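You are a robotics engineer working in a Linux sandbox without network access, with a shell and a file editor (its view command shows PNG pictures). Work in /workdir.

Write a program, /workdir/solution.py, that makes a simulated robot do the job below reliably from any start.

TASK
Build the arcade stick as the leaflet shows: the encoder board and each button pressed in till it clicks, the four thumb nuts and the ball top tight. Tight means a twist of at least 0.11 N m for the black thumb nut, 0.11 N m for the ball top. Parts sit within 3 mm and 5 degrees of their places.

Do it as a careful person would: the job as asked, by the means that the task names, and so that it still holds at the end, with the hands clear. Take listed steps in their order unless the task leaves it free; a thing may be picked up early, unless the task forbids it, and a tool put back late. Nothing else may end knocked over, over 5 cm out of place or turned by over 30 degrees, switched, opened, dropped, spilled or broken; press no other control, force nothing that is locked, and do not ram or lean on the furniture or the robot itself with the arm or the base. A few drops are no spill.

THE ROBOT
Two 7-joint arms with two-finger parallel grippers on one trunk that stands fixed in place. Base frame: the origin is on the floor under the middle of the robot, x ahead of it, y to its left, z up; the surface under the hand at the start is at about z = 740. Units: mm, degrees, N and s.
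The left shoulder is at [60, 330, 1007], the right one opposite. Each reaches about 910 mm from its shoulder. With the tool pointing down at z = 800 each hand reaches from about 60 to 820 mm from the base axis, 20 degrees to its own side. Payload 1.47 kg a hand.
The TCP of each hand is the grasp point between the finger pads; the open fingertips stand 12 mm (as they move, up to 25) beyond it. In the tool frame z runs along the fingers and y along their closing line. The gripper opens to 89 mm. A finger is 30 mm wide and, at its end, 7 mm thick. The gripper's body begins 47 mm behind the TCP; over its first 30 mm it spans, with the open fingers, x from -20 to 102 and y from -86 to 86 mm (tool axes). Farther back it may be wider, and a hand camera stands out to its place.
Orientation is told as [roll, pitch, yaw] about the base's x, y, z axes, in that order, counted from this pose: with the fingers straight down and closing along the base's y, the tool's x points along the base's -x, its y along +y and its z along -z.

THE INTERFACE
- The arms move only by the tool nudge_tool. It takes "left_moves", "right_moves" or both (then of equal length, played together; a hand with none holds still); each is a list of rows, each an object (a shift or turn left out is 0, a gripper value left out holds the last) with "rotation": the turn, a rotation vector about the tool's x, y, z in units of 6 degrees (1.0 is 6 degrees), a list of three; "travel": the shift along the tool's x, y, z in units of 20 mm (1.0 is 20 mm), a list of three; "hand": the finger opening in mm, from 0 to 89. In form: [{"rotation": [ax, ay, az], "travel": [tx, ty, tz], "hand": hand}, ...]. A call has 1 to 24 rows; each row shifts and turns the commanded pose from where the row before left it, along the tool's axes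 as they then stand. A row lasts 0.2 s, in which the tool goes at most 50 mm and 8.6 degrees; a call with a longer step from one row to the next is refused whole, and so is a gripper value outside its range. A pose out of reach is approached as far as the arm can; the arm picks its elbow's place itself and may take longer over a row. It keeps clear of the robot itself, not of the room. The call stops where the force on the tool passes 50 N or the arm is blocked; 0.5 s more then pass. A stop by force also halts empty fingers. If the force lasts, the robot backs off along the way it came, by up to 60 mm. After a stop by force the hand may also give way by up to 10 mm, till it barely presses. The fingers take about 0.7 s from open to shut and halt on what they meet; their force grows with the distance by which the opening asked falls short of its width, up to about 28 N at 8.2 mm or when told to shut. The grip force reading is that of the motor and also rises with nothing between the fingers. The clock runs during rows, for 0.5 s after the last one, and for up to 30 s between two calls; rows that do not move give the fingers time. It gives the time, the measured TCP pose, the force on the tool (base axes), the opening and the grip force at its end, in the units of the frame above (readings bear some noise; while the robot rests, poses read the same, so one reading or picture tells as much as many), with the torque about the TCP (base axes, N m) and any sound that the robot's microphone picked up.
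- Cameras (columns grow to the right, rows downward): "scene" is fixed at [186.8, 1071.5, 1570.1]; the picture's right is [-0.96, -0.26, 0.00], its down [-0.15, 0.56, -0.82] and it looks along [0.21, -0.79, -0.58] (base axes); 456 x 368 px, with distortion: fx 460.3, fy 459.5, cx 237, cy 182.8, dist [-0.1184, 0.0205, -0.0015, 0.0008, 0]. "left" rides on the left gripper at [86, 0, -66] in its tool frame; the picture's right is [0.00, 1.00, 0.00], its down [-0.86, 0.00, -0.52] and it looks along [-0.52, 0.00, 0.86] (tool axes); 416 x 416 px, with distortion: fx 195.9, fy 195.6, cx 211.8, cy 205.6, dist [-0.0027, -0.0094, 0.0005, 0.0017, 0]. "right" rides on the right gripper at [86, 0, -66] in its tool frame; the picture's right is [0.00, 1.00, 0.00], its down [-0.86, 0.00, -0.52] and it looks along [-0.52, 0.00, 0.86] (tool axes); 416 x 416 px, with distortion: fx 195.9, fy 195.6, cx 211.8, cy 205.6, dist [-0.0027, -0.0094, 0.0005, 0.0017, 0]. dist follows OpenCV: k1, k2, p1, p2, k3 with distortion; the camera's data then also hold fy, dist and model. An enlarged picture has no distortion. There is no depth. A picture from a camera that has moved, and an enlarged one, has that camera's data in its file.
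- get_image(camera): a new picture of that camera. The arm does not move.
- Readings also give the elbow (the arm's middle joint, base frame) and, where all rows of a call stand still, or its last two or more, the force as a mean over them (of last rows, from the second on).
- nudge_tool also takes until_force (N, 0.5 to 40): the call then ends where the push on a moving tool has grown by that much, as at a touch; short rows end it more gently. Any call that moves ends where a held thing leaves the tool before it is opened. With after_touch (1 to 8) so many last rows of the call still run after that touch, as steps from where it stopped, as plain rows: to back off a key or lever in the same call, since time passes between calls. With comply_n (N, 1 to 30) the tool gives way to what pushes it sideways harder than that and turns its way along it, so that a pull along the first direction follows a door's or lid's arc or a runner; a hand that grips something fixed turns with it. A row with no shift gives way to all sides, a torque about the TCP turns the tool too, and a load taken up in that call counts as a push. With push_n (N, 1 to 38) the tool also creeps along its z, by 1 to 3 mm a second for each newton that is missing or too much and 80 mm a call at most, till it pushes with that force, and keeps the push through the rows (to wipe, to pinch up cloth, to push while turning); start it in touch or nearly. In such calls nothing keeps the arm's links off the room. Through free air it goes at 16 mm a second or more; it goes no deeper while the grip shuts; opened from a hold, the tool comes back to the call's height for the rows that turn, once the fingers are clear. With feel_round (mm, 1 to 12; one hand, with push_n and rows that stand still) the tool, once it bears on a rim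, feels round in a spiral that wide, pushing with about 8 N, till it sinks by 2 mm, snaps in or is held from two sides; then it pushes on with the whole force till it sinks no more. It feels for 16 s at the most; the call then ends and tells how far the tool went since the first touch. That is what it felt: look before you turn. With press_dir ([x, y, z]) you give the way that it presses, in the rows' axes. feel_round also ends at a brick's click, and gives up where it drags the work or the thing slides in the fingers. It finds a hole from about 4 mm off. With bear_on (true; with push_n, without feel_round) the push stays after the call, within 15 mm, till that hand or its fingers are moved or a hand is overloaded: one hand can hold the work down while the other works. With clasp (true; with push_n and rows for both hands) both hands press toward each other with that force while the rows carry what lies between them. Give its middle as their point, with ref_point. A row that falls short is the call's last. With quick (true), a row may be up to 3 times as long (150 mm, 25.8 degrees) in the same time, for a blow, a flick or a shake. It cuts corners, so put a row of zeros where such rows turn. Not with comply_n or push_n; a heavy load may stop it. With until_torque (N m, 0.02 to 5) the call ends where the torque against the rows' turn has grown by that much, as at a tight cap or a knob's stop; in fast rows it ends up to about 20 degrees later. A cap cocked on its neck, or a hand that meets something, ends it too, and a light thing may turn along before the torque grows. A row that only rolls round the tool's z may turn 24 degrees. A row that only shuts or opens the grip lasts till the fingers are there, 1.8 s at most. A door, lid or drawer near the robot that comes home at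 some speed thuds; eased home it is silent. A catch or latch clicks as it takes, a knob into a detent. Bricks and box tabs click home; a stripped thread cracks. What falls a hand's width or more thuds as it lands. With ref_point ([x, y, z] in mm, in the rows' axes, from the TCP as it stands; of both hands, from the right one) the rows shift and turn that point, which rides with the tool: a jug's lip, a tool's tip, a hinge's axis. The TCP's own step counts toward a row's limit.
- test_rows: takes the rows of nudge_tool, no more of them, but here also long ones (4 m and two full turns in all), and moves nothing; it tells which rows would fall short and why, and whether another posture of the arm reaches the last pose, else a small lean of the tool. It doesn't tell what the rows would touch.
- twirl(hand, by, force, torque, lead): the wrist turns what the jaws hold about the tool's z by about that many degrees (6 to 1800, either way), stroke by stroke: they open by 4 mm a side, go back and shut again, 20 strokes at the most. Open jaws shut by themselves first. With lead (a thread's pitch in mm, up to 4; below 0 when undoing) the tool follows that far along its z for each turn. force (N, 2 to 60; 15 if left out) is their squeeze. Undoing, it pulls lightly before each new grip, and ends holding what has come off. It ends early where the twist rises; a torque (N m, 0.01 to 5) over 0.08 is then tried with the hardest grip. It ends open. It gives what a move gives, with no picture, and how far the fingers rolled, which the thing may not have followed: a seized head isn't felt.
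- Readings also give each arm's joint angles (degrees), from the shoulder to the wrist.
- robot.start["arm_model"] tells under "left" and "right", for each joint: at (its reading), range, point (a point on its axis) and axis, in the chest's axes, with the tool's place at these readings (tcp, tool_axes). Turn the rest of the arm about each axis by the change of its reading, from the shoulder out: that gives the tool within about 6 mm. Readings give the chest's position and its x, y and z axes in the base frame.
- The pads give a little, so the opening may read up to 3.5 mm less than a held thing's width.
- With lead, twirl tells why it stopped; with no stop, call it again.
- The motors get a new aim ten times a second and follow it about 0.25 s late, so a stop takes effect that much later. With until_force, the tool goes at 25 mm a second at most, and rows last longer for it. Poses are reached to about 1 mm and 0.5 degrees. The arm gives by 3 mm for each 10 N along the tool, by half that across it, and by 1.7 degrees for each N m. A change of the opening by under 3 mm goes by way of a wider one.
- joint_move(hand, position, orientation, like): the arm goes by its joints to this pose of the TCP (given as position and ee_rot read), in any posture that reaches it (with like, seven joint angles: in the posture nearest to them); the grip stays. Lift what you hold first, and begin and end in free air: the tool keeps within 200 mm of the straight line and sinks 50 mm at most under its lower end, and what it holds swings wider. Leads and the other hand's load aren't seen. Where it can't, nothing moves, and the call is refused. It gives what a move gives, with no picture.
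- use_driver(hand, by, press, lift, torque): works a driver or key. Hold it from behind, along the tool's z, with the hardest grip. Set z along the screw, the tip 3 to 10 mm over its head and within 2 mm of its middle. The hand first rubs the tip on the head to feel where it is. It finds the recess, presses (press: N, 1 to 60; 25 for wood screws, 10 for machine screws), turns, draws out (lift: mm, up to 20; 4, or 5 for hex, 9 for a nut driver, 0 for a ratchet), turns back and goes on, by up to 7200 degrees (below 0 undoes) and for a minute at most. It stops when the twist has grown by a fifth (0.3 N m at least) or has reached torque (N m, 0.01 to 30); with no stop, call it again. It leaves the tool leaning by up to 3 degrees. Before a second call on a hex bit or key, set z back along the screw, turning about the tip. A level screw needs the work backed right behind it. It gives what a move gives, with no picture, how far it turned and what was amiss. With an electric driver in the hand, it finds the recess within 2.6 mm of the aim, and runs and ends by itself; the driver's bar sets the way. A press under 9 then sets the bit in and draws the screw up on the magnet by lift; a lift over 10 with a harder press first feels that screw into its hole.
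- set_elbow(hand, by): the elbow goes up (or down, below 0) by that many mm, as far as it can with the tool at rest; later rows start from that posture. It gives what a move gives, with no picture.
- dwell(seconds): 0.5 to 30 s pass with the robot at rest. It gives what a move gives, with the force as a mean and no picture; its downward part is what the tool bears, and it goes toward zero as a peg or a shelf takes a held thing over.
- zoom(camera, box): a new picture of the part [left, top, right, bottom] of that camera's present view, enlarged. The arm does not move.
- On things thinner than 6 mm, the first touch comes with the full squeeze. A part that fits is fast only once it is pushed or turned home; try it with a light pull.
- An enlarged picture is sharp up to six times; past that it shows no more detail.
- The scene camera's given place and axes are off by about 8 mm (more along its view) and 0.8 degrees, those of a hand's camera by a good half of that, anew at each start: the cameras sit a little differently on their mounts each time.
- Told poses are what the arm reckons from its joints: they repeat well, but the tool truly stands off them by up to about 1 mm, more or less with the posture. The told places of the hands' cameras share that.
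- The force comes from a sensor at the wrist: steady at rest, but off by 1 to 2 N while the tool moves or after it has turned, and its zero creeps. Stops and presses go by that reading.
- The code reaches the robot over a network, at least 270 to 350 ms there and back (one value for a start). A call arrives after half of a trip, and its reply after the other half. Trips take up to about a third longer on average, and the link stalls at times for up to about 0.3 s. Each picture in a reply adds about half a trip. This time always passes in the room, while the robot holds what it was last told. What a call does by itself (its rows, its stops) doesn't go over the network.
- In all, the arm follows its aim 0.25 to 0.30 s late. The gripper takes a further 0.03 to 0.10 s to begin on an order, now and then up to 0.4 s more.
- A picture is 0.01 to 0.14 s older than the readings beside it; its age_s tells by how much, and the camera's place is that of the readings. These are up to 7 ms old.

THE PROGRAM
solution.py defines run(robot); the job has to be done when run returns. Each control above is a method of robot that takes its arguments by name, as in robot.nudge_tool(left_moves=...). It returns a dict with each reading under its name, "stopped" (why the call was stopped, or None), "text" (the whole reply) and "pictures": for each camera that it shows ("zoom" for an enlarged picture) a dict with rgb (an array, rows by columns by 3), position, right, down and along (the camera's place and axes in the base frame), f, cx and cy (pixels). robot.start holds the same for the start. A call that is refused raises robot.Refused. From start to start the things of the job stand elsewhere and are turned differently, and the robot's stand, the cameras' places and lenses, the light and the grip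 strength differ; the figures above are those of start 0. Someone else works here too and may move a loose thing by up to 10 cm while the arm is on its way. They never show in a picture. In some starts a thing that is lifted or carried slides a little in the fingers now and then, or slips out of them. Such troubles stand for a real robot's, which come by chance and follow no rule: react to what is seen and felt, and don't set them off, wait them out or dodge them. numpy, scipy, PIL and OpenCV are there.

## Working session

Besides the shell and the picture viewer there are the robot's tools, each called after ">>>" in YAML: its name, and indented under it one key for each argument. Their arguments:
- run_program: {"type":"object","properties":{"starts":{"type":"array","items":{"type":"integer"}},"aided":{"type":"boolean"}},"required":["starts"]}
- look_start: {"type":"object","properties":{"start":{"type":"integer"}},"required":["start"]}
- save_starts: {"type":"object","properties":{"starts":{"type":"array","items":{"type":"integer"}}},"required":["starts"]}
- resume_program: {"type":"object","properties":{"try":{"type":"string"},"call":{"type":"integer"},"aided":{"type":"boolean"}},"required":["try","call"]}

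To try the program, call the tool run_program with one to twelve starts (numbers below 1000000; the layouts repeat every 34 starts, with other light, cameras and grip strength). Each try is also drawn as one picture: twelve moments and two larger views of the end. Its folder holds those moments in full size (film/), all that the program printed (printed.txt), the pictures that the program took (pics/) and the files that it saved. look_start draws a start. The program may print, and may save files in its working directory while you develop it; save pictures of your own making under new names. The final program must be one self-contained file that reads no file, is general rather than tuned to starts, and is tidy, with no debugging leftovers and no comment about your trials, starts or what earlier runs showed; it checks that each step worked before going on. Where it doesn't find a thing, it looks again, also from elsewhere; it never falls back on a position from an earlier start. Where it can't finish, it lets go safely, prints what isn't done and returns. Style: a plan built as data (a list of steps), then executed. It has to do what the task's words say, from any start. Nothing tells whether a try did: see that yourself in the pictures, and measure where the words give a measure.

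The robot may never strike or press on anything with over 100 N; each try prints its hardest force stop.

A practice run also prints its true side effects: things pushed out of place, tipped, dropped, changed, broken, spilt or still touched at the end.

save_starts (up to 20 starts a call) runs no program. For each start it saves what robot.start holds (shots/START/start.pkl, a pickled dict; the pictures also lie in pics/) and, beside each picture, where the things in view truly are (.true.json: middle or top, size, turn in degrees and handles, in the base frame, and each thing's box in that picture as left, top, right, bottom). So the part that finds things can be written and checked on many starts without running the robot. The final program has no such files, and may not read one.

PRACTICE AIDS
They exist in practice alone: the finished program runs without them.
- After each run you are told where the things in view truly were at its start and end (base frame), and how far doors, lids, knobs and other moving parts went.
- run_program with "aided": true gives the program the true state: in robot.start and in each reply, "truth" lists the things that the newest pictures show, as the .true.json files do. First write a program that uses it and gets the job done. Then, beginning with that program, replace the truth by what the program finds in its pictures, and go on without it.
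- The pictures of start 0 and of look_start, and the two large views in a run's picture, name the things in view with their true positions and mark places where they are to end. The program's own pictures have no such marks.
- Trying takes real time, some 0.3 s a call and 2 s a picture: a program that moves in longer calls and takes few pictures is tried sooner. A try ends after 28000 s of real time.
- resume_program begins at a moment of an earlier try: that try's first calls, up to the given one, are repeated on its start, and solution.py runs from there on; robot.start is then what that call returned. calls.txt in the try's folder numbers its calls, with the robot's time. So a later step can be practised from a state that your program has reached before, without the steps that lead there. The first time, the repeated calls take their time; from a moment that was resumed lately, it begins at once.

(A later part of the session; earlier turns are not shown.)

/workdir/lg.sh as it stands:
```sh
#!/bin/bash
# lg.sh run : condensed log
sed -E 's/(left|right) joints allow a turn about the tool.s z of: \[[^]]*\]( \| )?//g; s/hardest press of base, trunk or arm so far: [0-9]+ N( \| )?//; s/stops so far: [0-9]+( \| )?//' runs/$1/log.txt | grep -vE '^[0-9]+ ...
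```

>>> run_program:
  starts: [17,4,6,9,20,29]
  aided: true

```text
start 17: the program ran to its end; ended at 1244 s after 520 calls; force stops 0; side effects: none; picture: runs/023_start17/film.png
truly, at the start (base frame, mm): lever unit middle [614.0, -261.0, 786.0], turned 6.0 degrees; button panel middle [408.0, 395.0, 774.0], turned 0.0 degrees; shaft sleeve middle [335.0, -195.0, 767.0], turned -65.0 degrees; dust washer middle [286.0, -5.0, 764.0], turned -90.0 degrees; encoder board middle [520.0, -111.0, 759.0], turned 96.0 degrees; black thumb nut middle [201.0, 11.0, 747.0], turned -13.0 degrees; black thumb nut middle [451.0, -102.0, 758.0], turned 83.0 degrees; black thumb nut middle [271.0, 297.0, 758.0], turned 52.0 degrees; black thumb nut middle [406.0, 269.0, 758.0], turned 157.0 degrees; large button middle [416.0, -260.0, 764.0], turned -115.0 degrees; large button middle [538.0, -286.0, 764.0], turned -139.0 degrees; large button middle [329.0, -296.0, 764.0], turned 108.0 degrees; large button middle [334.0, -85.0, 764.0], turned -31.0 degrees; large button middle [269.0, -223.0, 764.0], turned 88.0 degrees; large button middle [551.0, -23.0, 764.0], turned -13.0 degrees; large button middle [249.0, -106.0, 764.0], turned -177.0 degrees
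truly, at the end (base frame, mm): lever unit middle [429.0, 183.0, 802.0], turned 91.0 degrees; button panel middle [408.0, 395.0, 774.0], turned 0.0 degrees; shaft sleeve middle [429.0, 183.0, 821.0], turned -68.0 degrees; dust washer middle [286.0, -5.0, 764.0], turned -90.0 degrees; encoder board middle [520.0, -111.0, 759.0], turned 96.0 degrees; black thumb nut middle [201.0, 11.0, 747.0], turned -13.0 degrees; black thumb nut middle [451.0, -102.0, 758.0], turned 83.0 degrees; black thumb nut middle [271.0, 297.0, 758.0], turned 52.0 degrees; black thumb nut middle [406.0, 269.0, 758.0], turned 157.0 degrees; large button middle [416.0, -260.0, 764.0], turned -115.0 degrees; large button middle [538.0, -286.0, 764.0], turned -139.0 degrees; large button middle [329.0, -296.0, 764.0], turned 108.0 degrees; large button middle [334.0, -85.0, 764.0], turned -31.0 degrees; large button middle [269.0, -223.0, 764.0], turned 88.0 degrees; large button middle [551.0, -23.0, 764.0], turned -13.0 degrees; large button middle [249.0, -106.0, 764.0], turned -177.0 degrees

start 4: the program ran to its end; ended at 502 s after 180 calls; force stops 0; side effects: none; picture: runs/023_start4/film.png
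truly, at the start (base frame, mm): lever unit middle [413.0, -256.0, 797.0], turned 19.0 degrees; button panel middle [408.0, 395.0, 774.0], turned 0.0 degrees; shaft sleeve middle [417.0, -195.0, 767.0], turned 4.0 degrees; dust washer middle [286.0, -5.0, 764.0], turned -90.0 degrees; encoder board middle [597.0, -188.0, 754.0], turned -16.0 degrees; black thumb nut middle [402.0, 290.0, 758.0], turned 94.0 degrees; black thumb nut middle [334.0, 284.0, 758.0], turned 93.0 degrees; black thumb nut middle [560.0, -44.0, 758.0], turned 57.0 degrees; black thumb nut middle [239.0, 200.0, 758.0], turned -4.0 degrees; large button middle [240.0, -73.0, 764.0], turned 170.0 degrees; large button middle [340.0, -219.0, 764.0], turned -29.0 degrees; large button middle [252.0, -137.0, 764.0], turned -133.0 degrees; large button middle [491.0, -324.0, 753.0], turned 21.0 degrees; large button middle [495.0, -231.0, 764.0], turned 123.0 degrees; large button middle [272.0, 91.0, 764.0], turned 53.0 degrees; large button middle [270.0, -196.0, 764.0], turned -112.0 degrees
truly, at the end (base frame, mm): lever unit middle [429.0, 183.0, 802.0], turned 91.0 degrees; button panel middle [408.0, 395.0, 774.0], turned 0.0 degrees; shaft sleeve middle [429.0, 183.0, 821.0], turned 9.0 degrees; dust washer middle [286.0, -5.0, 764.0], turned -90.0 degrees; encoder board middle [597.0, -188.0, 754.0], turned -16.0 degrees; black thumb nut middle [402.0, 290.0, 758.0], turned 94.0 degrees; black thumb nut middle [334.0, 284.0, 758.0], turned 93.0 degrees; black thumb nut middle [560.0, -44.0, 758.0], turned 57.0 degrees; black thumb nut middle [239.0, 200.0, 758.0], turned -4.0 degrees; large button middle [240.0, -73.0, 764.0], turned 170.0 degrees; large button middle [340.0, -219.0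, 764.0], turned -29.0 degrees; large button middle [252.0, -137.0, 764.0], turned -133.0 degrees; large button middle [491.0, -324.0, 753.0], turned 21.0 degrees; large button middle [495.0, -231.0, 764.0], turned 123.0 degrees; large button middle [272.0, 91.0, 764.0], turned 53.0 degrees; large button middle [270.0, -196.0, 764.0], turned -112.0 degrees

start 6: the program ran to its end; ended at 479 s after 178 calls; force stops 0; side effects: none; picture: runs/023_start6/film.png
truly, at the start (base frame, mm): lever unit middle [533.0, -100.0, 797.0], turned -90.0 degrees; button panel middle [408.0, 395.0, 774.0], turned 0.0 degrees; shaft sleeve middle [494.0, -148.0, 767.0], turned -46.0 degrees; dust washer middle [286.0, -5.0, 764.0], turned -90.0 degrees; encoder board middle [570.0, -208.0, 758.0], turned -63.0 degrees; black thumb nut middle [477.0, 292.0, 758.0], turned -112.0 degrees; black thumb nut middle [228.0, 200.0, 747.0], turned -124.0 degrees; black thumb nut middle [227.0, 318.0, 747.0], turned -56.0 degrees; black thumb nut middle [247.0, 266.0, 758.0], turned -15.0 degrees; large button middle [471.0, -199.0, 764.0], turned 119.0 degrees; large button middle [381.0, -337.0, 753.0], turned -166.0 degrees; large button middle [273.0, -138.0, 764.0], turned -142.0 degrees; large button middle [481.0, -334.0, 753.0], turned -46.0 degrees; large button middle [264.0, -292.0, 764.0], turned 147.0 degrees; large button middle [448.0, -83.0, 764.0], turned 146.0 degrees; large button middle [371.0, -72.0, 764.0], turned -97.0 degrees
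truly, at the end (base frame, mm): lever unit middle [429.0, 183.0, 802.0], turned 1.0 degrees; button panel middle [408.0, 395.0, 774.0], turned 0.0 degrees; shaft sleeve middle [429.0, 183.0, 821.0], turned -44.0 degrees; dust washer middle [286.0, -5.0, 764.0], turned -90.0 degrees; encoder board middle [571.0, -208.0, 757.0], turned -64.0 degrees; black thumb nut middle [477.0, 292.0, 758.0], turned -112.0 degrees; black thumb nut middle [228.0, 200.0, 747.0], turned -124.0 degrees; black thumb nut middle [227.0, 318.0, 747.0], turned -56.0 degrees; black thumb nut middle [247.0, 266.0, 758.0], turned -15.0 degrees; large button middle [471.0, -199.0, 764.0], turned 119.0 degrees; large button middle [381.0, -337.0, 753.0], turned -166.0 degrees; large button middle [273.0, -138.0, 764.0], turned -142.0 degrees; large button middle [481.0, -334.0, 753.0], turned -46.0 degrees; large button middle [264.0, -292.0, 764.0], turned 147.0 degrees; large button middle [448.0, -83.0, 764.0], turned 146.0 degrees; large button middle [371.0, -72.0, 764.0], turned -97.0 degrees

start 9: the program ran to its end; ended at 287 s after 123 calls; force stops 0; side effects: none; picture: runs/023_start9/film.png
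truly, at the start (base frame, mm): lever unit middle [323.0, -138.0, 797.0], turned -174.0 degrees; button panel middle [408.0, 345.0, 774.0], turned 0.0 degrees; shaft sleeve middle [308.0, -259.0, 767.0], turned -172.0 degrees; dust washer middle [286.0, -55.0, 764.0], turned -90.0 degrees; encoder board middle [559.0, -124.0, 759.0], turned 90.0 degrees; black thumb nut middle [296.0, 120.0, 758.0], turned 129.0 degrees; black thumb nut middle [384.0, -122.0, 758.0], turned 133.0 degrees; black thumb nut middle [220.0, 152.0, 747.0], turned -9.0 degrees; black thumb nut middle [565.0, 46.0, 758.0], turned -76.0 degrees; large button middle [254.0, -250.0, 764.0], turned 91.0 degrees; large button middle [303.0, -204.0, 764.0], turned 175.0 degrees; large button middle [359.0, -385.0, 753.0], turned -124.0 degrees; large button middle [256.0, -137.0, 764.0], turned -45.0 degrees; large button middle [401.0, -233.0, 764.0], turned -127.0 degrees; large button middle [290.0, -386.0, 755.0], turned -162.0 degrees; large button middle [402.0, -176.0, 764.0], turned 67.0 degrees
truly, at the end (base frame, mm): lever unit middle [323.0, -138.0, 797.0], turned -174.0 degrees; button panel middle [408.0, 345.0, 774.0], turned 0.0 degrees; shaft sleeve middle [308.0, -259.0, 767.0], turned -172.0 degrees; dust washer middle [286.0, -55.0, 764.0], turned -90.0 degrees; encoder board middle [559.0, -124.0, 759.0], turned 90.0 degrees; black thumb nut middle [296.0, 120.0, 758.0], turned 129.0 degrees; black thumb nut middle [384.0, -122.0, 758.0], turned 133.0 degrees; black thumb nut middle [220.0, 152.0, 747.0], turned -9.0 degrees; black thumb nut middle [565.0, 46.0, 758.0], turned -76.0 degrees; large button middle [254.0, -250.0, 764.0], turned 91.0 degrees; large button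 middle [303.0, -204.0, 764.0], turned 175.0 degrees; large button middle [359.0, -385.0, 753.0], turned -124.0 degrees; large button middle [256.0, -137.0, 764.0], turned -45.0 degrees; large button middle [401.0, -233.0, 764.0], turned -127.0 degrees; large button middle [290.0, -386.0, 755.0], turned -162.0 degrees; large button middle [402.0, -176.0, 764.0], turned 67.0 degrees

start 20: the program ran to its end; ended at 531 s after 197 calls; force stops 0; side effects: none; picture: runs/023_start20/film.png
truly, at the start (base frame, mm): lever unit middle [533.0, -150.0, 797.0], turned -90.0 degrees; button panel middle [408.0, 345.0, 774.0], turned 0.0 degrees; shaft sleeve middle [271.0, -220.0, 767.0], turned 157.0 degrees; dust washer middle [286.0, -55.0, 764.0], turned -90.0 degrees; encoder board middle [621.0, -263.0, 751.0], turned -5.0 degrees; black thumb nut middle [269.0, 327.0, 758.0], turned 82.0 degrees; black thumb nut middle [560.0, 105.0, 758.0], turned -26.0 degrees; black thumb nut middle [206.0, -119.0, 747.0], turned 173.0 degrees; black thumb nut middle [545.0, 241.0, 758.0], turned -175.0 degrees; large button middle [259.0, 37.0, 764.0], turned 164.0 degrees; large button middle [447.0, -113.0, 764.0], turned 116.0 degrees; large button middle [568.0, -80.0, 764.0], turned -94.0 degrees; large button middle [360.0, -343.0, 764.0], turned 126.0 degrees; large button middle [483.0, -303.0, 764.0], turned -96.0 degrees; large button middle [470.0, -200.0, 764.0], turned -10.0 degrees; large button middle [324.0, -217.0, 764.0], turned -137.0 degrees
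truly, at the end (base frame, mm): lever unit middle [429.0, 133.0, 802.0], turned 1.0 degrees; button panel middle [408.0, 345.0, 774.0], turned 0.0 degrees; shaft sleeve middle [429.0, 133.0, 821.0], turned 174.0 degrees; dust washer middle [286.0, -55.0, 764.0], turned -90.0 degrees; encoder board middle [622.0, -263.0, 751.0], turned -5.0 degrees; black thumb nut middle [269.0, 327.0, 758.0], turned 82.0 degrees; black thumb nut middle [560.0, 105.0, 758.0], turned -26.0 degrees; black thumb nut middle [206.0, -119.0, 747.0], turned 173.0 degrees; black thumb nut middle [545.0, 241.0, 758.0], turned -175.0 degrees; large button middle [259.0, 37.0, 764.0], turned 164.0 degrees; large button middle [447.0, -113.0, 764.0], turned 116.0 degrees; large button middle [568.0, -80.0, 764.0], turned -94.0 degrees; large button middle [360.0, -343.0, 764.0], turned 126.0 degrees; large button middle [483.0, -303.0, 764.0], turned -96.0 degrees; large button middle [470.0, -200.0, 764.0], turned -10.0 degrees; large button middle [324.0, -217.0, 764.0], turned -137.0 degrees

start 29: the program ran to its end; ended at 580 s after 205 calls; force stops 0; side effects: none; picture: runs/023_start29/film.png
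truly, at the start (base frame, mm): lever unit middle [553.0, -83.0, 797.0], turned 18.0 degrees; button panel middle [408.0, 395.0, 774.0], turned 0.0 degrees; shaft sleeve middle [346.0, -148.0, 767.0], turned -171.0 degrees; dust washer middle [286.0, -5.0, 764.0], turned -90.0 degrees; encoder board middle [542.0, -208.0, 765.0], turned -139.0 degrees; black thumb nut middle [295.0, 198.0, 758.0], turned 117.0 degrees; black thumb nut middle [205.0, 231.0, 747.0], turned 9.0 degrees; black thumb nut middle [551.0, 248.0, 758.0], turned 167.0 degrees; black thumb nut middle [390.0, 279.0, 758.0], turned 66.0 degrees; large button middle [447.0, -209.0, 764.0], turned -178.0 degrees; large button middle [390.0, -212.0, 764.0], turned -75.0 degrees; large button middle [392.0, -352.0, 753.0], turned 169.0 degrees; large button middle [304.0, -321.0, 753.0], turned 159.0 degrees; large button middle [251.0, -182.0, 764.0], turned -68.0 degrees; large button middle [557.0, -1.0, 764.0], turned -9.0 degrees; large button middle [539.0, -334.0, 753.0], turned 140.0 degrees
truly, at the end (base frame, mm): lever unit middle [429.0, 183.0, 802.0], turned 91.0 degrees; button panel middle [408.0, 395.0, 774.0], turned 0.0 degrees; shaft sleeve middle [429.0, 183.0, 821.0], turned -149.0 degrees; dust washer middle [286.0, -5.0, 764.0], turned -90.0 degrees; encoder board middle [542.0, -208.0, 765.0], turned -139.0 degrees; black thumb nut middle [295.0, 198.0, 758.0], turned 117.0 degrees; black thumb nut middle [205.0, 231.0, 747.0], turned 9.0 degrees; black thumb nut middle [551.0, 248.0, 758.0], turned 167.0 degrees; black thumb nut middle [390.0, 279.0, 758.0], turned 66.0 degrees; large button middle [447.0, -209.0, 764.0], turned -178.0 degrees; large button middle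 [390.0, -212.0, 764.0], turned -75.0 degrees; large button middle [392.0, -352.0, 753.0], turned 169.0 degrees; large button middle [304.0, -321.0, 753.0], turned 159.0 degrees; large button middle [251.0, -182.0, 764.0], turned -68.0 degrees; large button middle [557.0, -1.0, 764.0], turned -9.0 degrees; large button middle [539.0, -334.0, 753.0], turned 140.0 degrees
```

```bash
cd /workdir && ls && ls runs | tail -20 && wc -l src/*
```

```text
__pycache__
build.sh
dbg.py
dev.py
ds.py
f.sh
fake.py
lg.sh
mont.py
my
pics
runs
shots
sim.py
sims.sh
solution.py
src
src_v019
start0
sub.py
v.py
vw.py
x1.py
x2.py
x_ball.py
x_clasp.py
x_data.py
x_flip.py
x_hand.py
x_rest.py
x_self.py
xbase.py
xlib.py
022_start17
022_start20
022_start22
022_start29
022_start4
022_start6
022_start8
022_start9
023_start17
023_start20
023_start29
023_start4
023_start6
023_start9
sim11
sim17
sim28
sim3
sim33
sim5
   13 src/00_head.py
   22 src/05_kit.py
  130 src/10_geom.py
   20 src/12_block.py
  110 src/15_kinds.py
   92 src/20_view.py
   66 src/25_find.py
  221 src/30_know.py
  233 src/40_arm.py
  207 src/45_room.py
  141 src/50_grasp.py
  220 src/60_finder.py
  212 src/65_handler.py
  233 src/70_builder.py
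   94 src/80_plan.py
 2014 total
```

```bash
cd /workdir && for s in 4 6 9 17 20 29; do echo "== $s"; ./lg.sh 023_start$s 220 | grep -E '!!|=====|REFUSED|CRASH'; done
```

```text
== 4
0 0s ===== find the case and the parts cpu 1
53 138s ===== fit the lever unit at (-4, 78) cpu 45
92 234s ===== fit the shaft sleeve at (-4, 78) cpu 58
121 287s ===== fit the ball top at (-4, 78) cpu 60
180 502s !! the arcade stick is built
== 6
0 0s ===== find the case and the parts cpu 1
53 131s ===== fit the lever unit at (-4, 78) cpu 41
85 199s ===== fit the shaft sleeve at (-4, 78) cpu 42
114 253s ===== fit the ball top at (-4, 78) cpu 44
178 479s !! the arcade stick is built
== 9
0 0s ===== find the case and the parts cpu 1
54 134s ===== fit the lever unit at (-4, 78) cpu 43
64 163s !! fit the lever unit at (-4, 78): the fingers met something beside the lever unit
92 224s !! fit the lever unit at (-4, 78): the fingers met something beside the lever unit
120 280s !! fit the lever unit at (-4, 78): the fingers met something beside the lever unit
123 287s !! not done: fit the lever unit at (-4, 78); fit the shaft sleeve at (-4, 78); fit the ball top at (-4, 78)
== 17
0 0s ===== find the case and the parts cpu 1
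53 141s ===== fit the lever unit at (-4, 78) cpu 46
87 216s ===== fit the shaft sleeve at (-4, 78) cpu 48
117 292s ===== fit the ball top at (-4, 78) cpu 50
224 500s !! fit the ball top at (-4, 78): the ball top does not go in
489 1135s !! fit the ball top at (-4, 78): the ball top has not run home
520 1243s !! the arcade stick is built
== 20
0 0s ===== find the case and the parts cpu 1
54 138s ===== fit the lever unit at (-4, 78) cpu 42
87 204s ===== fit the shaft sleeve at (-4, 78) cpu 43
117 282s ===== fit the ball top at (-4, 78) cpu 45
197 531s !! the arcade stick is built
== 29
0 0s ===== find the case and the parts cpu 1
53 134s ===== fit the lever unit at (-4, 78) cpu 43
63 166s !! fit the lever unit at (-4, 78): the fingers met something beside the lever unit
116 298s ===== fit the shaft sleeve at (-4, 78) cpu 83
145 367s ===== fit the ball top at (-4, 78) cpu 84
205 580s !! the arcade stick is built
```

```bash
cd /workdir && cat src/00_head.py src/05_kit.py src/10_geom.py src/12_block.py src/15_kinds.py src/20_view.py src/25_find.py
```

```text
"""Builds the arcade stick kit with the two-armed robot."""
import contextlib
import copy
import itertools
import re
from dataclasses import dataclass, field, replace
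from functools import cache, cached_property

import cv2
import numpy as np
from scipy.ndimage import maximum_filter1d
from scipy.optimize import least_squares
from scipy.spatial.transform import Rotation

# ---------------------------------------------------------------- the kit (mm)
# The case's frame lies in the middle of its rim, with y toward the lever's end.

CASE_HALF = (85.0, 130.0)
FLOOR, MAT, TABLE, DECK = -51.0, -55.0, -66.0, 3.0     # levels in the case's frame; the deck is the fitted panel
SHAFT = (-4, 78)
STUDS = ((-73, 118), (73, -118), (-73, -118), (73, 118))
LARGE_HOLES = {"blue": ((-39, 14), (0, 14)), "red": ((-25, -23), (14, -23)),
               "yellow": ((-25, -60), (14, -60)), "green": ((-31, -97), (8, -97))}
SMALL_HOLES = ((62, 62), (62, 28))
BUTTON_DEPTH = 17.4     # how far a button sinks into its hole before it is pressed

# The kit's work mat and what stands on it and round it, in the frame of the case as it is set out.
MAT_EXTENT = ((-194, 144), (-408, 408))
TABLE_EXTENT = ((-242, 320), (-520, 440))
LEAFLET_SPAN, TRAY_EDGE, BASKET_EDGE = (-200, 300), -468, 435
CORNER = (-705, -682)       # where the shelves behind the robot meet the wall on its right
STANDS = ([((-149, -145), (y - 2, y + 2), MAT + 8) for y in (149, 101, 53, 5)]
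          + [((-151, -143), (-52, -44), MAT + 12), ((-112, -106), (-348, -342), MAT + 12),
             ((89, 118), (-359, -302), MAT + 12), ((-159, -135), (-122, -98), MAT + 12),
             ((71, 87), (222, 358), MAT + 22), ((-137, -121), (222, 358), MAT + 22)])

# ---------------------------------------------------------------- geometry

X, Y, Z = np.eye(3)
TOOL_DOWN = np.diag([-1.0, 1.0, -1.0])


def vec(*values):
    return np.array(values, float)


def norm(v):
    return np.sqrt(np.einsum("...i,...i", v, v))


def unit(v):
    return v / np.maximum(norm(v), 1e-9)[..., None]


def turn(rotvec):
    """Rotation matrix of a rotation vector in degrees."""
    return cv2.Rodrigues(np.radians(np.asarray(rotvec, float)))[0]


def turn_of(matrix):
    return Rotation.from_matrix(matrix).as_rotvec(degrees=True)


def angle(a, b):
    return np.degrees(np.arccos(np.clip(unit(a) @ unit(b), -1, 1)))


def swing(a, b, most=180):
    """The least rotation that takes the direction a to b, or that many degrees toward it."""
    axis = np.cross(a, b)
    if norm(axis) < 1e-6:
        axis = np.cross(a, Y if abs(unit(a)[1]) < 0.9 else X)
    return turn(unit(axis) * min(most, angle(a, b)))


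def heading(v):
    return np.degrees(np.arctan2(v[1], v[0]))


def roll_pitch_yaw(matrix):
    yaw = heading(matrix[:, 0])
    rest = turn(Z * -yaw) @ matrix
    return [float(value) for value in (heading([rest[1, 1], -rest[1, 2]]), heading([rest[0, 0], -rest[2, 0]]), yaw)]


def wrap(degrees, period=360):
    return (degrees + period / 2) % period - period / 2


def down(yaw, lean=0.0):
    """Tool axes with the fingers down; a lean above 0 lifts the camera's side."""
    return turn(Z * yaw) @ TOOL_DOWN @ turn(Y * lean)


@dataclass(eq=False)
class Pose:
    p: np.ndarray
    R: np.ndarray = field(default_factory=lambda: np.eye(3))

    def __call__(self, points):
        return np.asarray(points, float) @ self.R.T + self.p

    def __matmul__(self, other):
        return Pose(self(other.p), self.R @ other.R)

    def __add__(self, shift):
        return Pose(self.p + shift, self.R)

    @property
    def inv(self):
        return Pose(-self.R.T @ self.p, self.R.T)

    @property
    def axis(self):
        return self.R[:, 2]

    @property
    def yaw(self):
        return wrap(heading(self.R[:, 1]) - 90)

    def turn_to(self, other):
        return norm(turn_of(other.R @ self.R.T))

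    def varied(self, change):
        """Shifted by change[:3] and turned about its own origin by change[3:]."""
        return Pose(self.p + change[:3], turn(change[3:]) @ self.R)

    def turned(self, rotation, pivot):
        return Pose(pivot + rotation @ (self.p - pivot), rotation @ self.R)


def between(start, end, step, turn_step, least=1):
    """Evenly spaced poses after start, up to end."""
    change = np.r_[end.p - start.p, turn_of(end.R @ start.R.T)]
    count = int(np.ceil(max(1, least, norm(change[:3]) / step, norm(change[3:]) / turn_step)))
    return [start.varied(change * k / count) for k in range(1, count + 1)]


def circle(x, y, z, radius, bright, count=40):
    """Edge samples (point, tangent, polarity); bright is 1 outside, -1 inside, 0 either."""
    a = np.arange(count) * 2 * np.pi / count
    c, s, one = np.cos(a), np.sin(a), np.ones(count)
    return np.column_stack([x + radius * c, y + radius * s, z * one, -s, c, 0 * one, bright * one])


def line(start, end, count):
    """Edge samples of a straight edge of either polarity."""
    shares = (np.arange(count)[:, None] + 0.5) / max(count, 1)
    return np.column_stack([start + (end - start) * shares, np.tile(unit(end - start), (count, 1)), 0 * shares])


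def corners(half_x, half_y, z=0.0):
    return vec([half_x, half_y, z], [-half_x, half_y, z], [-half_x, -half_y, z], [half_x, -half_y, z])


def rectangle(x, y, z, half_x, half_y, bright, count=20, trim=2.0):
    """Edge samples of a level rectangle, as for a circle, without its corners."""
    ends = corners(half_x, half_y) + [x, y, z]
    return np.array([[*(a + unit(b - a) * s), *unit(b - a), bright]
                     for a, b in zip(ends, np.roll(ends, -1, 0))
                     for s in np.linspace(trim, norm(b - a) - trim, count)])


def placed(edges, pose):
    return np.column_stack([pose(edges[:, :3]), edges[:, 3:6] @ pose.R.T, edges[:, 6:]])


@dataclass(eq=False)
class Block:
    """An obstacle that stands on the table: a rounded box up to the height of its pose."""
    pose: Pose
    half: tuple = (0.0, 0.0)
    radius: float = 0.0

    @property
    def top(self):
        return self.pose.p[2]

    def aside(self, points):
        beyond = np.abs((points - self.pose.p) @ self.pose.R[:, :2]) - self.half
        return norm(np.maximum(beyond, 0)) + np.minimum(beyond.max(-1), 0) - self.radius

    def distance(self, points):
        aside, above = self.aside(points), points[..., 2] - self.top
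        return np.where((aside > 0) & (above > 0), np.hypot(aside, above), np.maximum(aside, above))


# ---------------------------------------------------------------- the parts

@dataclass(eq=False)
class Kind:
    """A part's shape about its middle, with the case's axes as it is fitted."""
    name: str
    size: tuple
    marks: np.ndarray       # edge samples, beside the outline of a round part
    profile: tuple = ()     # (radius, z) of a round part, from its foot up
    tilts: tuple = (0,)     # how it may lie, turned about its y
    symmetry: int = 0       # the turn after which it looks the same, if it is not round
    grip_z: tuple = ()      # the best and the highest place for the fingertips
    waist: float = 1.0      # where the fingertips of two hands meet when it is handed over
    leans: bool = False     # it rests at any slant
    colours: tuple = ()     # what its colour may be taken for

    def width(self, end):
        """Its width between fingers that hold its top (end 1) or its foot (end -1)."""
        return max((2 * radius for radius, z in self.profile if (z - self.waist) * end > 0), default=self.size[0])

    @cached_property
    def hull(self):
        if self.profile:
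            return np.vstack([circle(0, 0, z, radius, 0, 24)[:, :3] for radius, z in self.profile])
        return np.vstack([corners(self.size[0] / 2, self.size[1] / 2, s * self.size[2] / 2) for s in (-1, 1)])

    @cached_property
    def rests(self):
        """The poses in which it can rest on a level at height 0."""
        poses = []
        for tilt in self.tilts:
            yaws = range(0, self.symmetry, 4) if self.symmetry else range(0, 360, 15) if tilt % 180 else [0]
            for yaw in yaws:
                axes = turn(Z * yaw) @ turn(Y * tilt)
                poses.append(Pose(-Z * (self.hull @ axes[2]).min(), axes))
        return poses

    def edges(self, view, pose):
        """Its edge samples that the view can see, in its own frame."""
        if not self.profile:
            return self.marks
        eye = pose.inv(view.pose.p)
        return placed(self.outline(round(angle(eye, Z)), 1.2 ** round(np.log(norm(eye)) / np.log(1.2))),
                      Pose(np.zeros(3), turn(Z * heading(eye))))

    @cache
    def outline(self, slant, distance):
        """The edge samples of a round part, as seen from that many degrees off its axis toward x."""
        eye = turn(Y * slant) @ Z * distance
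        if self is BALL:
            radius = self.size[0] / 2
            return placed(circle(0, 0, 0, radius / np.sqrt(1 - (radius / norm(eye)) ** 2), 0, 60),
                          Pose(np.zeros(3), swing(Z, eye)))
        outline = [circle(0, 0, z, radius, 0, 36) for radius, z in self.profile]
        for (r0, z0), (r1, z1) in zip(self.profile, self.profile[1:]):
            cosine = (r0 + (r1 - r0) * (eye[2] - z0) / max(z1 - z0, 1e-3)) / max(norm(eye[:2]), 1e-3)
            for side in (-1, 1) if abs(cosine) < 1 else ():
                out = turn(Z * (heading(eye) + side * np.degrees(np.arccos(cosine))))[:, 0]
                outline.append(line(out * r0 + Z * z0, out * r1 + Z * z1, int(12 * (z1 - z0) / self.size[0])))
        outline = np.vstack(outline)
        return np.vstack([outline[self.in_the_open(outline, eye, 1)], self.marks[self.in_the_open(self.marks, eye, -0.03)]])

    def in_the_open(self, edges, eye, until):
        """Whether the sight line to each sample misses the body, up to until times its size beyond it."""
        steps = np.linspace(-1, until, 70)[:, None, None] * max(self.size)
        points = edges[:, :3] + unit(edges[:, :3] - eye) * steps
        radii, heights = np.transpose(self.profile)
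        return (norm(points[..., :2]) > np.interp(points[..., 2], heights, radii, 0, 0) - 0.15).all(0)


def rings(*circles):
    return np.vstack([circle(0, 0, z, radius, 0, count) for radius, z, count in circles])


def button(name, radius, colours):
    profile = ((radius - 2.6, -13), (radius - 0.2, -8), (radius - 0.2, 5.3), (radius + 1.6, 5.4),
               (radius + 1.6, 8.2), (radius - 2.4, 8.3), (radius - 2.4, 12), (radius - 9, 13))
    return Kind(name, (2 * radius + 3, 2 * radius + 3, 26), rings((radius - 2.2, 9, 32), (radius - 2.6, -13, 32)),
                profile, (0, 82, 180), grip_z=(0.5, 6.1), colours=colours)


LARGE = button("large button", 15, tuple(LARGE_HOLES))
SMALL = button("small button", 12, ("white", "gray"))
NUT = Kind("thumb nut", (16, 16, 14), rings((2.2, 7, 12), (7.3, 7, 16), (2.2, -7, 12), (4.6, -7, 16)),
           ((4.6, -7), (4.6, -2.6), (7.9, -2.5), (7.9, 6.4), (7.3, 7)), (0, 90, 180),
           grip_z=(-3, 1), waist=1.9, colours=("black", "gray"))
SLEEVE = Kind("shaft sleeve", (14, 14, 33), rings((5, 16.5, 20), (5, -16.5, 20)), ((7, -16.5), (7, 16.5)),
              (0, 90), grip_z=(4, 9), colours=("black", "gray"))
WASHER = Kind("dust washer", (42, 42, 2), rings((7.6, 1, 14)), ((21, -1), (21, 1)), grip_z=(-3.5, -1.6), waist=0)
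BALL = Kind("ball top", (34.7, 34.7, 34.7), rings((17.3, 0, 40)),
            tuple((17.3 * np.cos(a), 17.3 * np.sin(a)) for a in np.linspace(-1.5, 1.5, 7)),
            grip_z=(-9, -4), waist=-1, colours=("red",))
LEVER = Kind("lever unit", (52, 52, 92),
             np.vstack([rectangle(0, 0, 2, 26, 26, 0, 16)] + [circle(*c, 2.6, 0, 8) for c in corners(20, 20, 2.5)]),
             symmetry=90, grip_z=(-12, -6))
BOARD = Kind("encoder board", (44, 88, 17),
             np.vstack([rectangle(0, 0, -0.8, 7, 7, 0, 6, 1)]
                       + [line(vec(-13, y, -1.8), vec(13, y, -1.8), 8) for y in (-44, 44)]
                       + [line(vec(x, -38, 8.5), vec(x, 38, 8.5), 16) for x in (-22, -15, 15, 22)]
                       + [line(vec(x - 3.5, y, 8.5), vec(x + 3.5, y, 8.5), 4) for x, y, _ in corners(18.5, 38)]),
             tilts=(0, -14, 14), symmetry=180, grip_z=(-0.5, 4), leans=True)
OUTLINE = Kind("case", (170, 260, 0), rectangle(0, 0, 0, *CASE_HALF, 0, 40, 12), symmetry=180)
LEVER_SEAT = Kind("lever's seat", (60, 60, 0), rectangle(*SHAFT, -33, 30, 30, 0), symmetry=360)
PANEL = Kind("button panel", (170, 260, 3),
             np.vstack([rectangle(0, 0, 1.5, *CASE_HALF, 0, 20, 12), circle(*SHAFT, 1.5, 11.7, 0, 20)]
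                       + [circle(*hole, 1.5, 15, 0, 12) for holes in LARGE_HOLES.values() for hole in holes]
                       + [circle(*hole, 1.5, 12, 0, 20) for hole in SMALL_HOLES]), symmetry=360)
SINGLE_LEVELS = {PANEL: (MAT + 22, MAT + 4), LEVER: (MAT, TABLE), BOARD: (MAT + 3,), WASHER: (MAT + 12.5, MAT - 4, DECK)}


# ---------------------------------------------------------------- pictures

CAMERA = Pose(vec(86.4, 0, -66), vec([0, -0.8559, -0.5171], [1, 0, 0], [0, -0.5171, 0.8559]))


def sample(image, uv):
    """Image values at pixel places of any shape (..., 2)."""
    flat = uv.reshape(-1, uv.shape[-2], 2).astype(np.float32)
    out = cv2.remap(image, flat, None, cv2.INTER_LINEAR, borderMode=cv2.BORDER_REPLICATE)
    return out.reshape(uv.shape[:-1] + image.shape[2:])


class View:
    """An undistorted picture with its camera's pose."""

    def __init__(self, picture, tool, mount):
        self.rgb = cv2.GaussianBlur(np.asarray(picture["rgb"], np.float32), (0, 0), 0.7)
        self.gray = self.rgb.mean(axis=2)
        self.size = vec(*self.gray.shape[::-1])
        self.told_f, self.centre = picture["f"], vec(picture["cx"], picture["cy"])
        self.tool = tool
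        self.set_mount(mount)

    def set_mount(self, mount):
        self.pose = self.tool @ CAMERA.varied(mount[:6])
        self.f = self.told_f * (1 + mount[6] / 100)

    def project(self, points):
        local = (points - self.pose.p) @ self.pose.R
        return local[..., :2] / np.maximum(local[..., 2:], 1.0) * self.f + self.centre

    def ray(self, uv):
        xy = (np.asarray(uv, float) - self.centre) / self.f
        return unit(np.concatenate([xy, np.ones_like(xy[..., :1])], -1) @ self.pose.R.T)

    def on_level(self, uv, z):
        ray = self.ray(uv)
        return self.pose.p + ray * (z - self.pose.p[2]) / ray[..., 2:]

    def scale(self, point):
        """Pixels to a mm at that point."""
        return self.f / max((point - self.pose.p) @ self.pose.axis, 1.0)

    def inside(self, uv, margin=2):
        return ((uv > margin) & (uv < self.size - 1 - margin)).all(-1)

    def trace(self, edges):
        """Where edge samples lie in the picture, and their normals there."""
        uv = self.project(edges[:, :3])
        along = unit(self.project(edges[:, :3] + 0.1 * edges[:, 3:6]) - uv)
        return uv, np.column_stack([-along[:, 1], along[:, 0]])

    @cached_property
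    def tones(self):
        """The picture with its shadows brightened."""
        return 16 * np.sqrt(self.rgb + 4)

    @cached_property
    def grain(self):
        return edge_grain(self.tones)


def doubled(normal):
    """A direction with its angle doubled, so that it equals its opposite."""
    return np.stack([normal[..., 0] ** 2 - normal[..., 1] ** 2, 2 * normal[..., 0] * normal[..., 1]], -1)


def edge_grain(image):
    """The doubled direction of the edges at each pixel, nearly of length 1 where they stand out of the noise."""
    slope = np.stack(np.gradient(image, axis=(1, 0)), -1)
    strength = cv2.GaussianBlur((slope ** 2).sum((2, 3)), (0, 0), 0.8)
    return cv2.GaussianBlur(doubled(slope).sum(2), (0, 0), 0.8) / (strength + 6 * np.median(strength) + 20)[..., None]


def match_edges(view, edges, reach, image=None, least=2.0):
    """Seeks each edge sample within reach pixels: its place, its normal, and if it is seen.

    In a given gray image the edges' polarity counts; else any change of colour does.
    """
    uv, normal = view.trace(edges)
    steps = np.arange(-round(reach * 2) - 2, round(reach * 2) + 3) / 2
    profile = sample(view.tones if image is None else image, uv[:, None] + normal[:, None] * steps[:, None])
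    slope = profile[:, 2:] - profile[:, :-2]
    slope = norm(slope) if image is None else slope * edges[:, 6:7]
    before, here, after, steps = slope[:, :-2], slope[:, 1:-1], slope[:, 2:], steps[2:-2]
    merit = np.where((here >= before) & (here > after), here, 0) * (1 - 0.5 * (steps / (reach + 0.5)) ** 2)
    rows, best = np.arange(len(uv)), merit.argmax(1)
    a, b, c = before[rows, best], here[rows, best], after[rows, best]
    offset = steps[best] + np.clip(0.25 * (c - a) / np.maximum(2 * b - a - c, 1e-6), -0.5, 0.5)
    return uv + normal * offset[:, None], normal, (merit[rows, best] > least) & view.inside(uv)


# ---------------------------------------------------------------- the case

RIM = rectangle(0, 0, -1, *CASE_HALF, 1, 50, 12)
MAT_TINT = np.float32([-2.5, 1.5, 1.5])


def ground_of(view, z, pitch, border=20):
    """A level grid over what the view shows at height z."""
    ends = view.on_level((corners(1, 1)[:, :2] + 1) * view.size / 2, z)
    low, high = np.maximum(ends.min(0), view.pose.p - 420) - border, np.minimum(ends.max(0), view.pose.p + 420) + border
    return np.dstack(np.meshgrid(np.arange(low[0], high[0], pitch), np.arange(low[1], high[1], pitch), [z], indexing="ij"))


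def faces_camera(view, edges, up=Z):
    """Whether the upright wall under each edge sample is turned toward the camera."""
    return ((view.pose.p - edges[:, :3]) * np.cross(edges[:, 3:6], up)).sum(1) > -2


def search_level(view, edges, z, yaws, pitch, image=None):
    """The level pose at height z at which the edge samples match the picture best, and its score."""
    half = int(norm(edges[:, :2]).max() / pitch) + 2
    grid = ground_of(view, z, pitch, half * pitch)
    uv = view.project(grid)
    if image is None:
        slope = -edge_grain(sample(view.tones, uv)) * [1, -1]
    else:
        slope = np.dstack(np.gradient(cv2.GaussianBlur(sample(image, uv), (0, 0), 1.0)))
        slope /= norm(slope)[..., None] + 3
    slope, best = np.float32(slope * view.inside(uv)[..., None]), (None, -1.0)
    for yaw in yaws:
        turned = placed(edges, Pose(np.zeros(3), turn(Z * yaw)))
        normal = np.cross(turned[:, 3:6], Z)[:, :2]
        kernel = np.zeros((2 * half + 1, 2 * half + 1, 2), np.float32)
        cells = np.round(turned[:, :2] / pitch).astype(int) + half
        np.add.at(kernel, (cells[:, 0], cells[:, 1]), doubled(normal) if image is None else normal * turned[:, 6:7])
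        score = cv2.matchTemplate(slope, kernel, cv2.TM_CCORR) / len(edges)
        if score.max() > best[1]:
            row, column = np.unravel_index(score.argmax(), score.shape)
            best = Pose(grid[row + half, column + half], turn(Z * yaw)), score.max()
    return best


def calibrate(views, case):
    """The camera's mount and the case's pose that best explain the rim in all views."""
    def moved(x):
        return case.varied(np.r_[x[7:10], 0, 0, x[10]])

    def misses(x):
        rim = moved(x)(RIM[:, :3])
        out = [x[:7] * [0.05, 0.05, 0.05, 0.5, 0.5, 0.5, 5]]
        for view, (found, normal, seen) in zip(views, matches):
            view.set_mount(x[:7])
            out.append(((view.project(rim) - found) * normal).sum(1)[seen])
        return np.concatenate(out)

    x = np.zeros(11)
    for reach in (16, 10, 5, 2, 2):
        edges, matches = placed(RIM, moved(x)), []
        for view in views:
            view.set_mount(x[:7])
            found, normal, seen = match_edges(view, edges, reach, view.rgb @ MAT_TINT if reach > 2 else view.gray, 4)
            matches.append((found, normal, seen & ~faces_camera(view, edges)))
        x = least_squares(misses, x, loss="cauchy", f_scale=reach / 3).x
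    return x[:7], moved(x), np.mean(np.abs(misses(x)) < 0.7)
```

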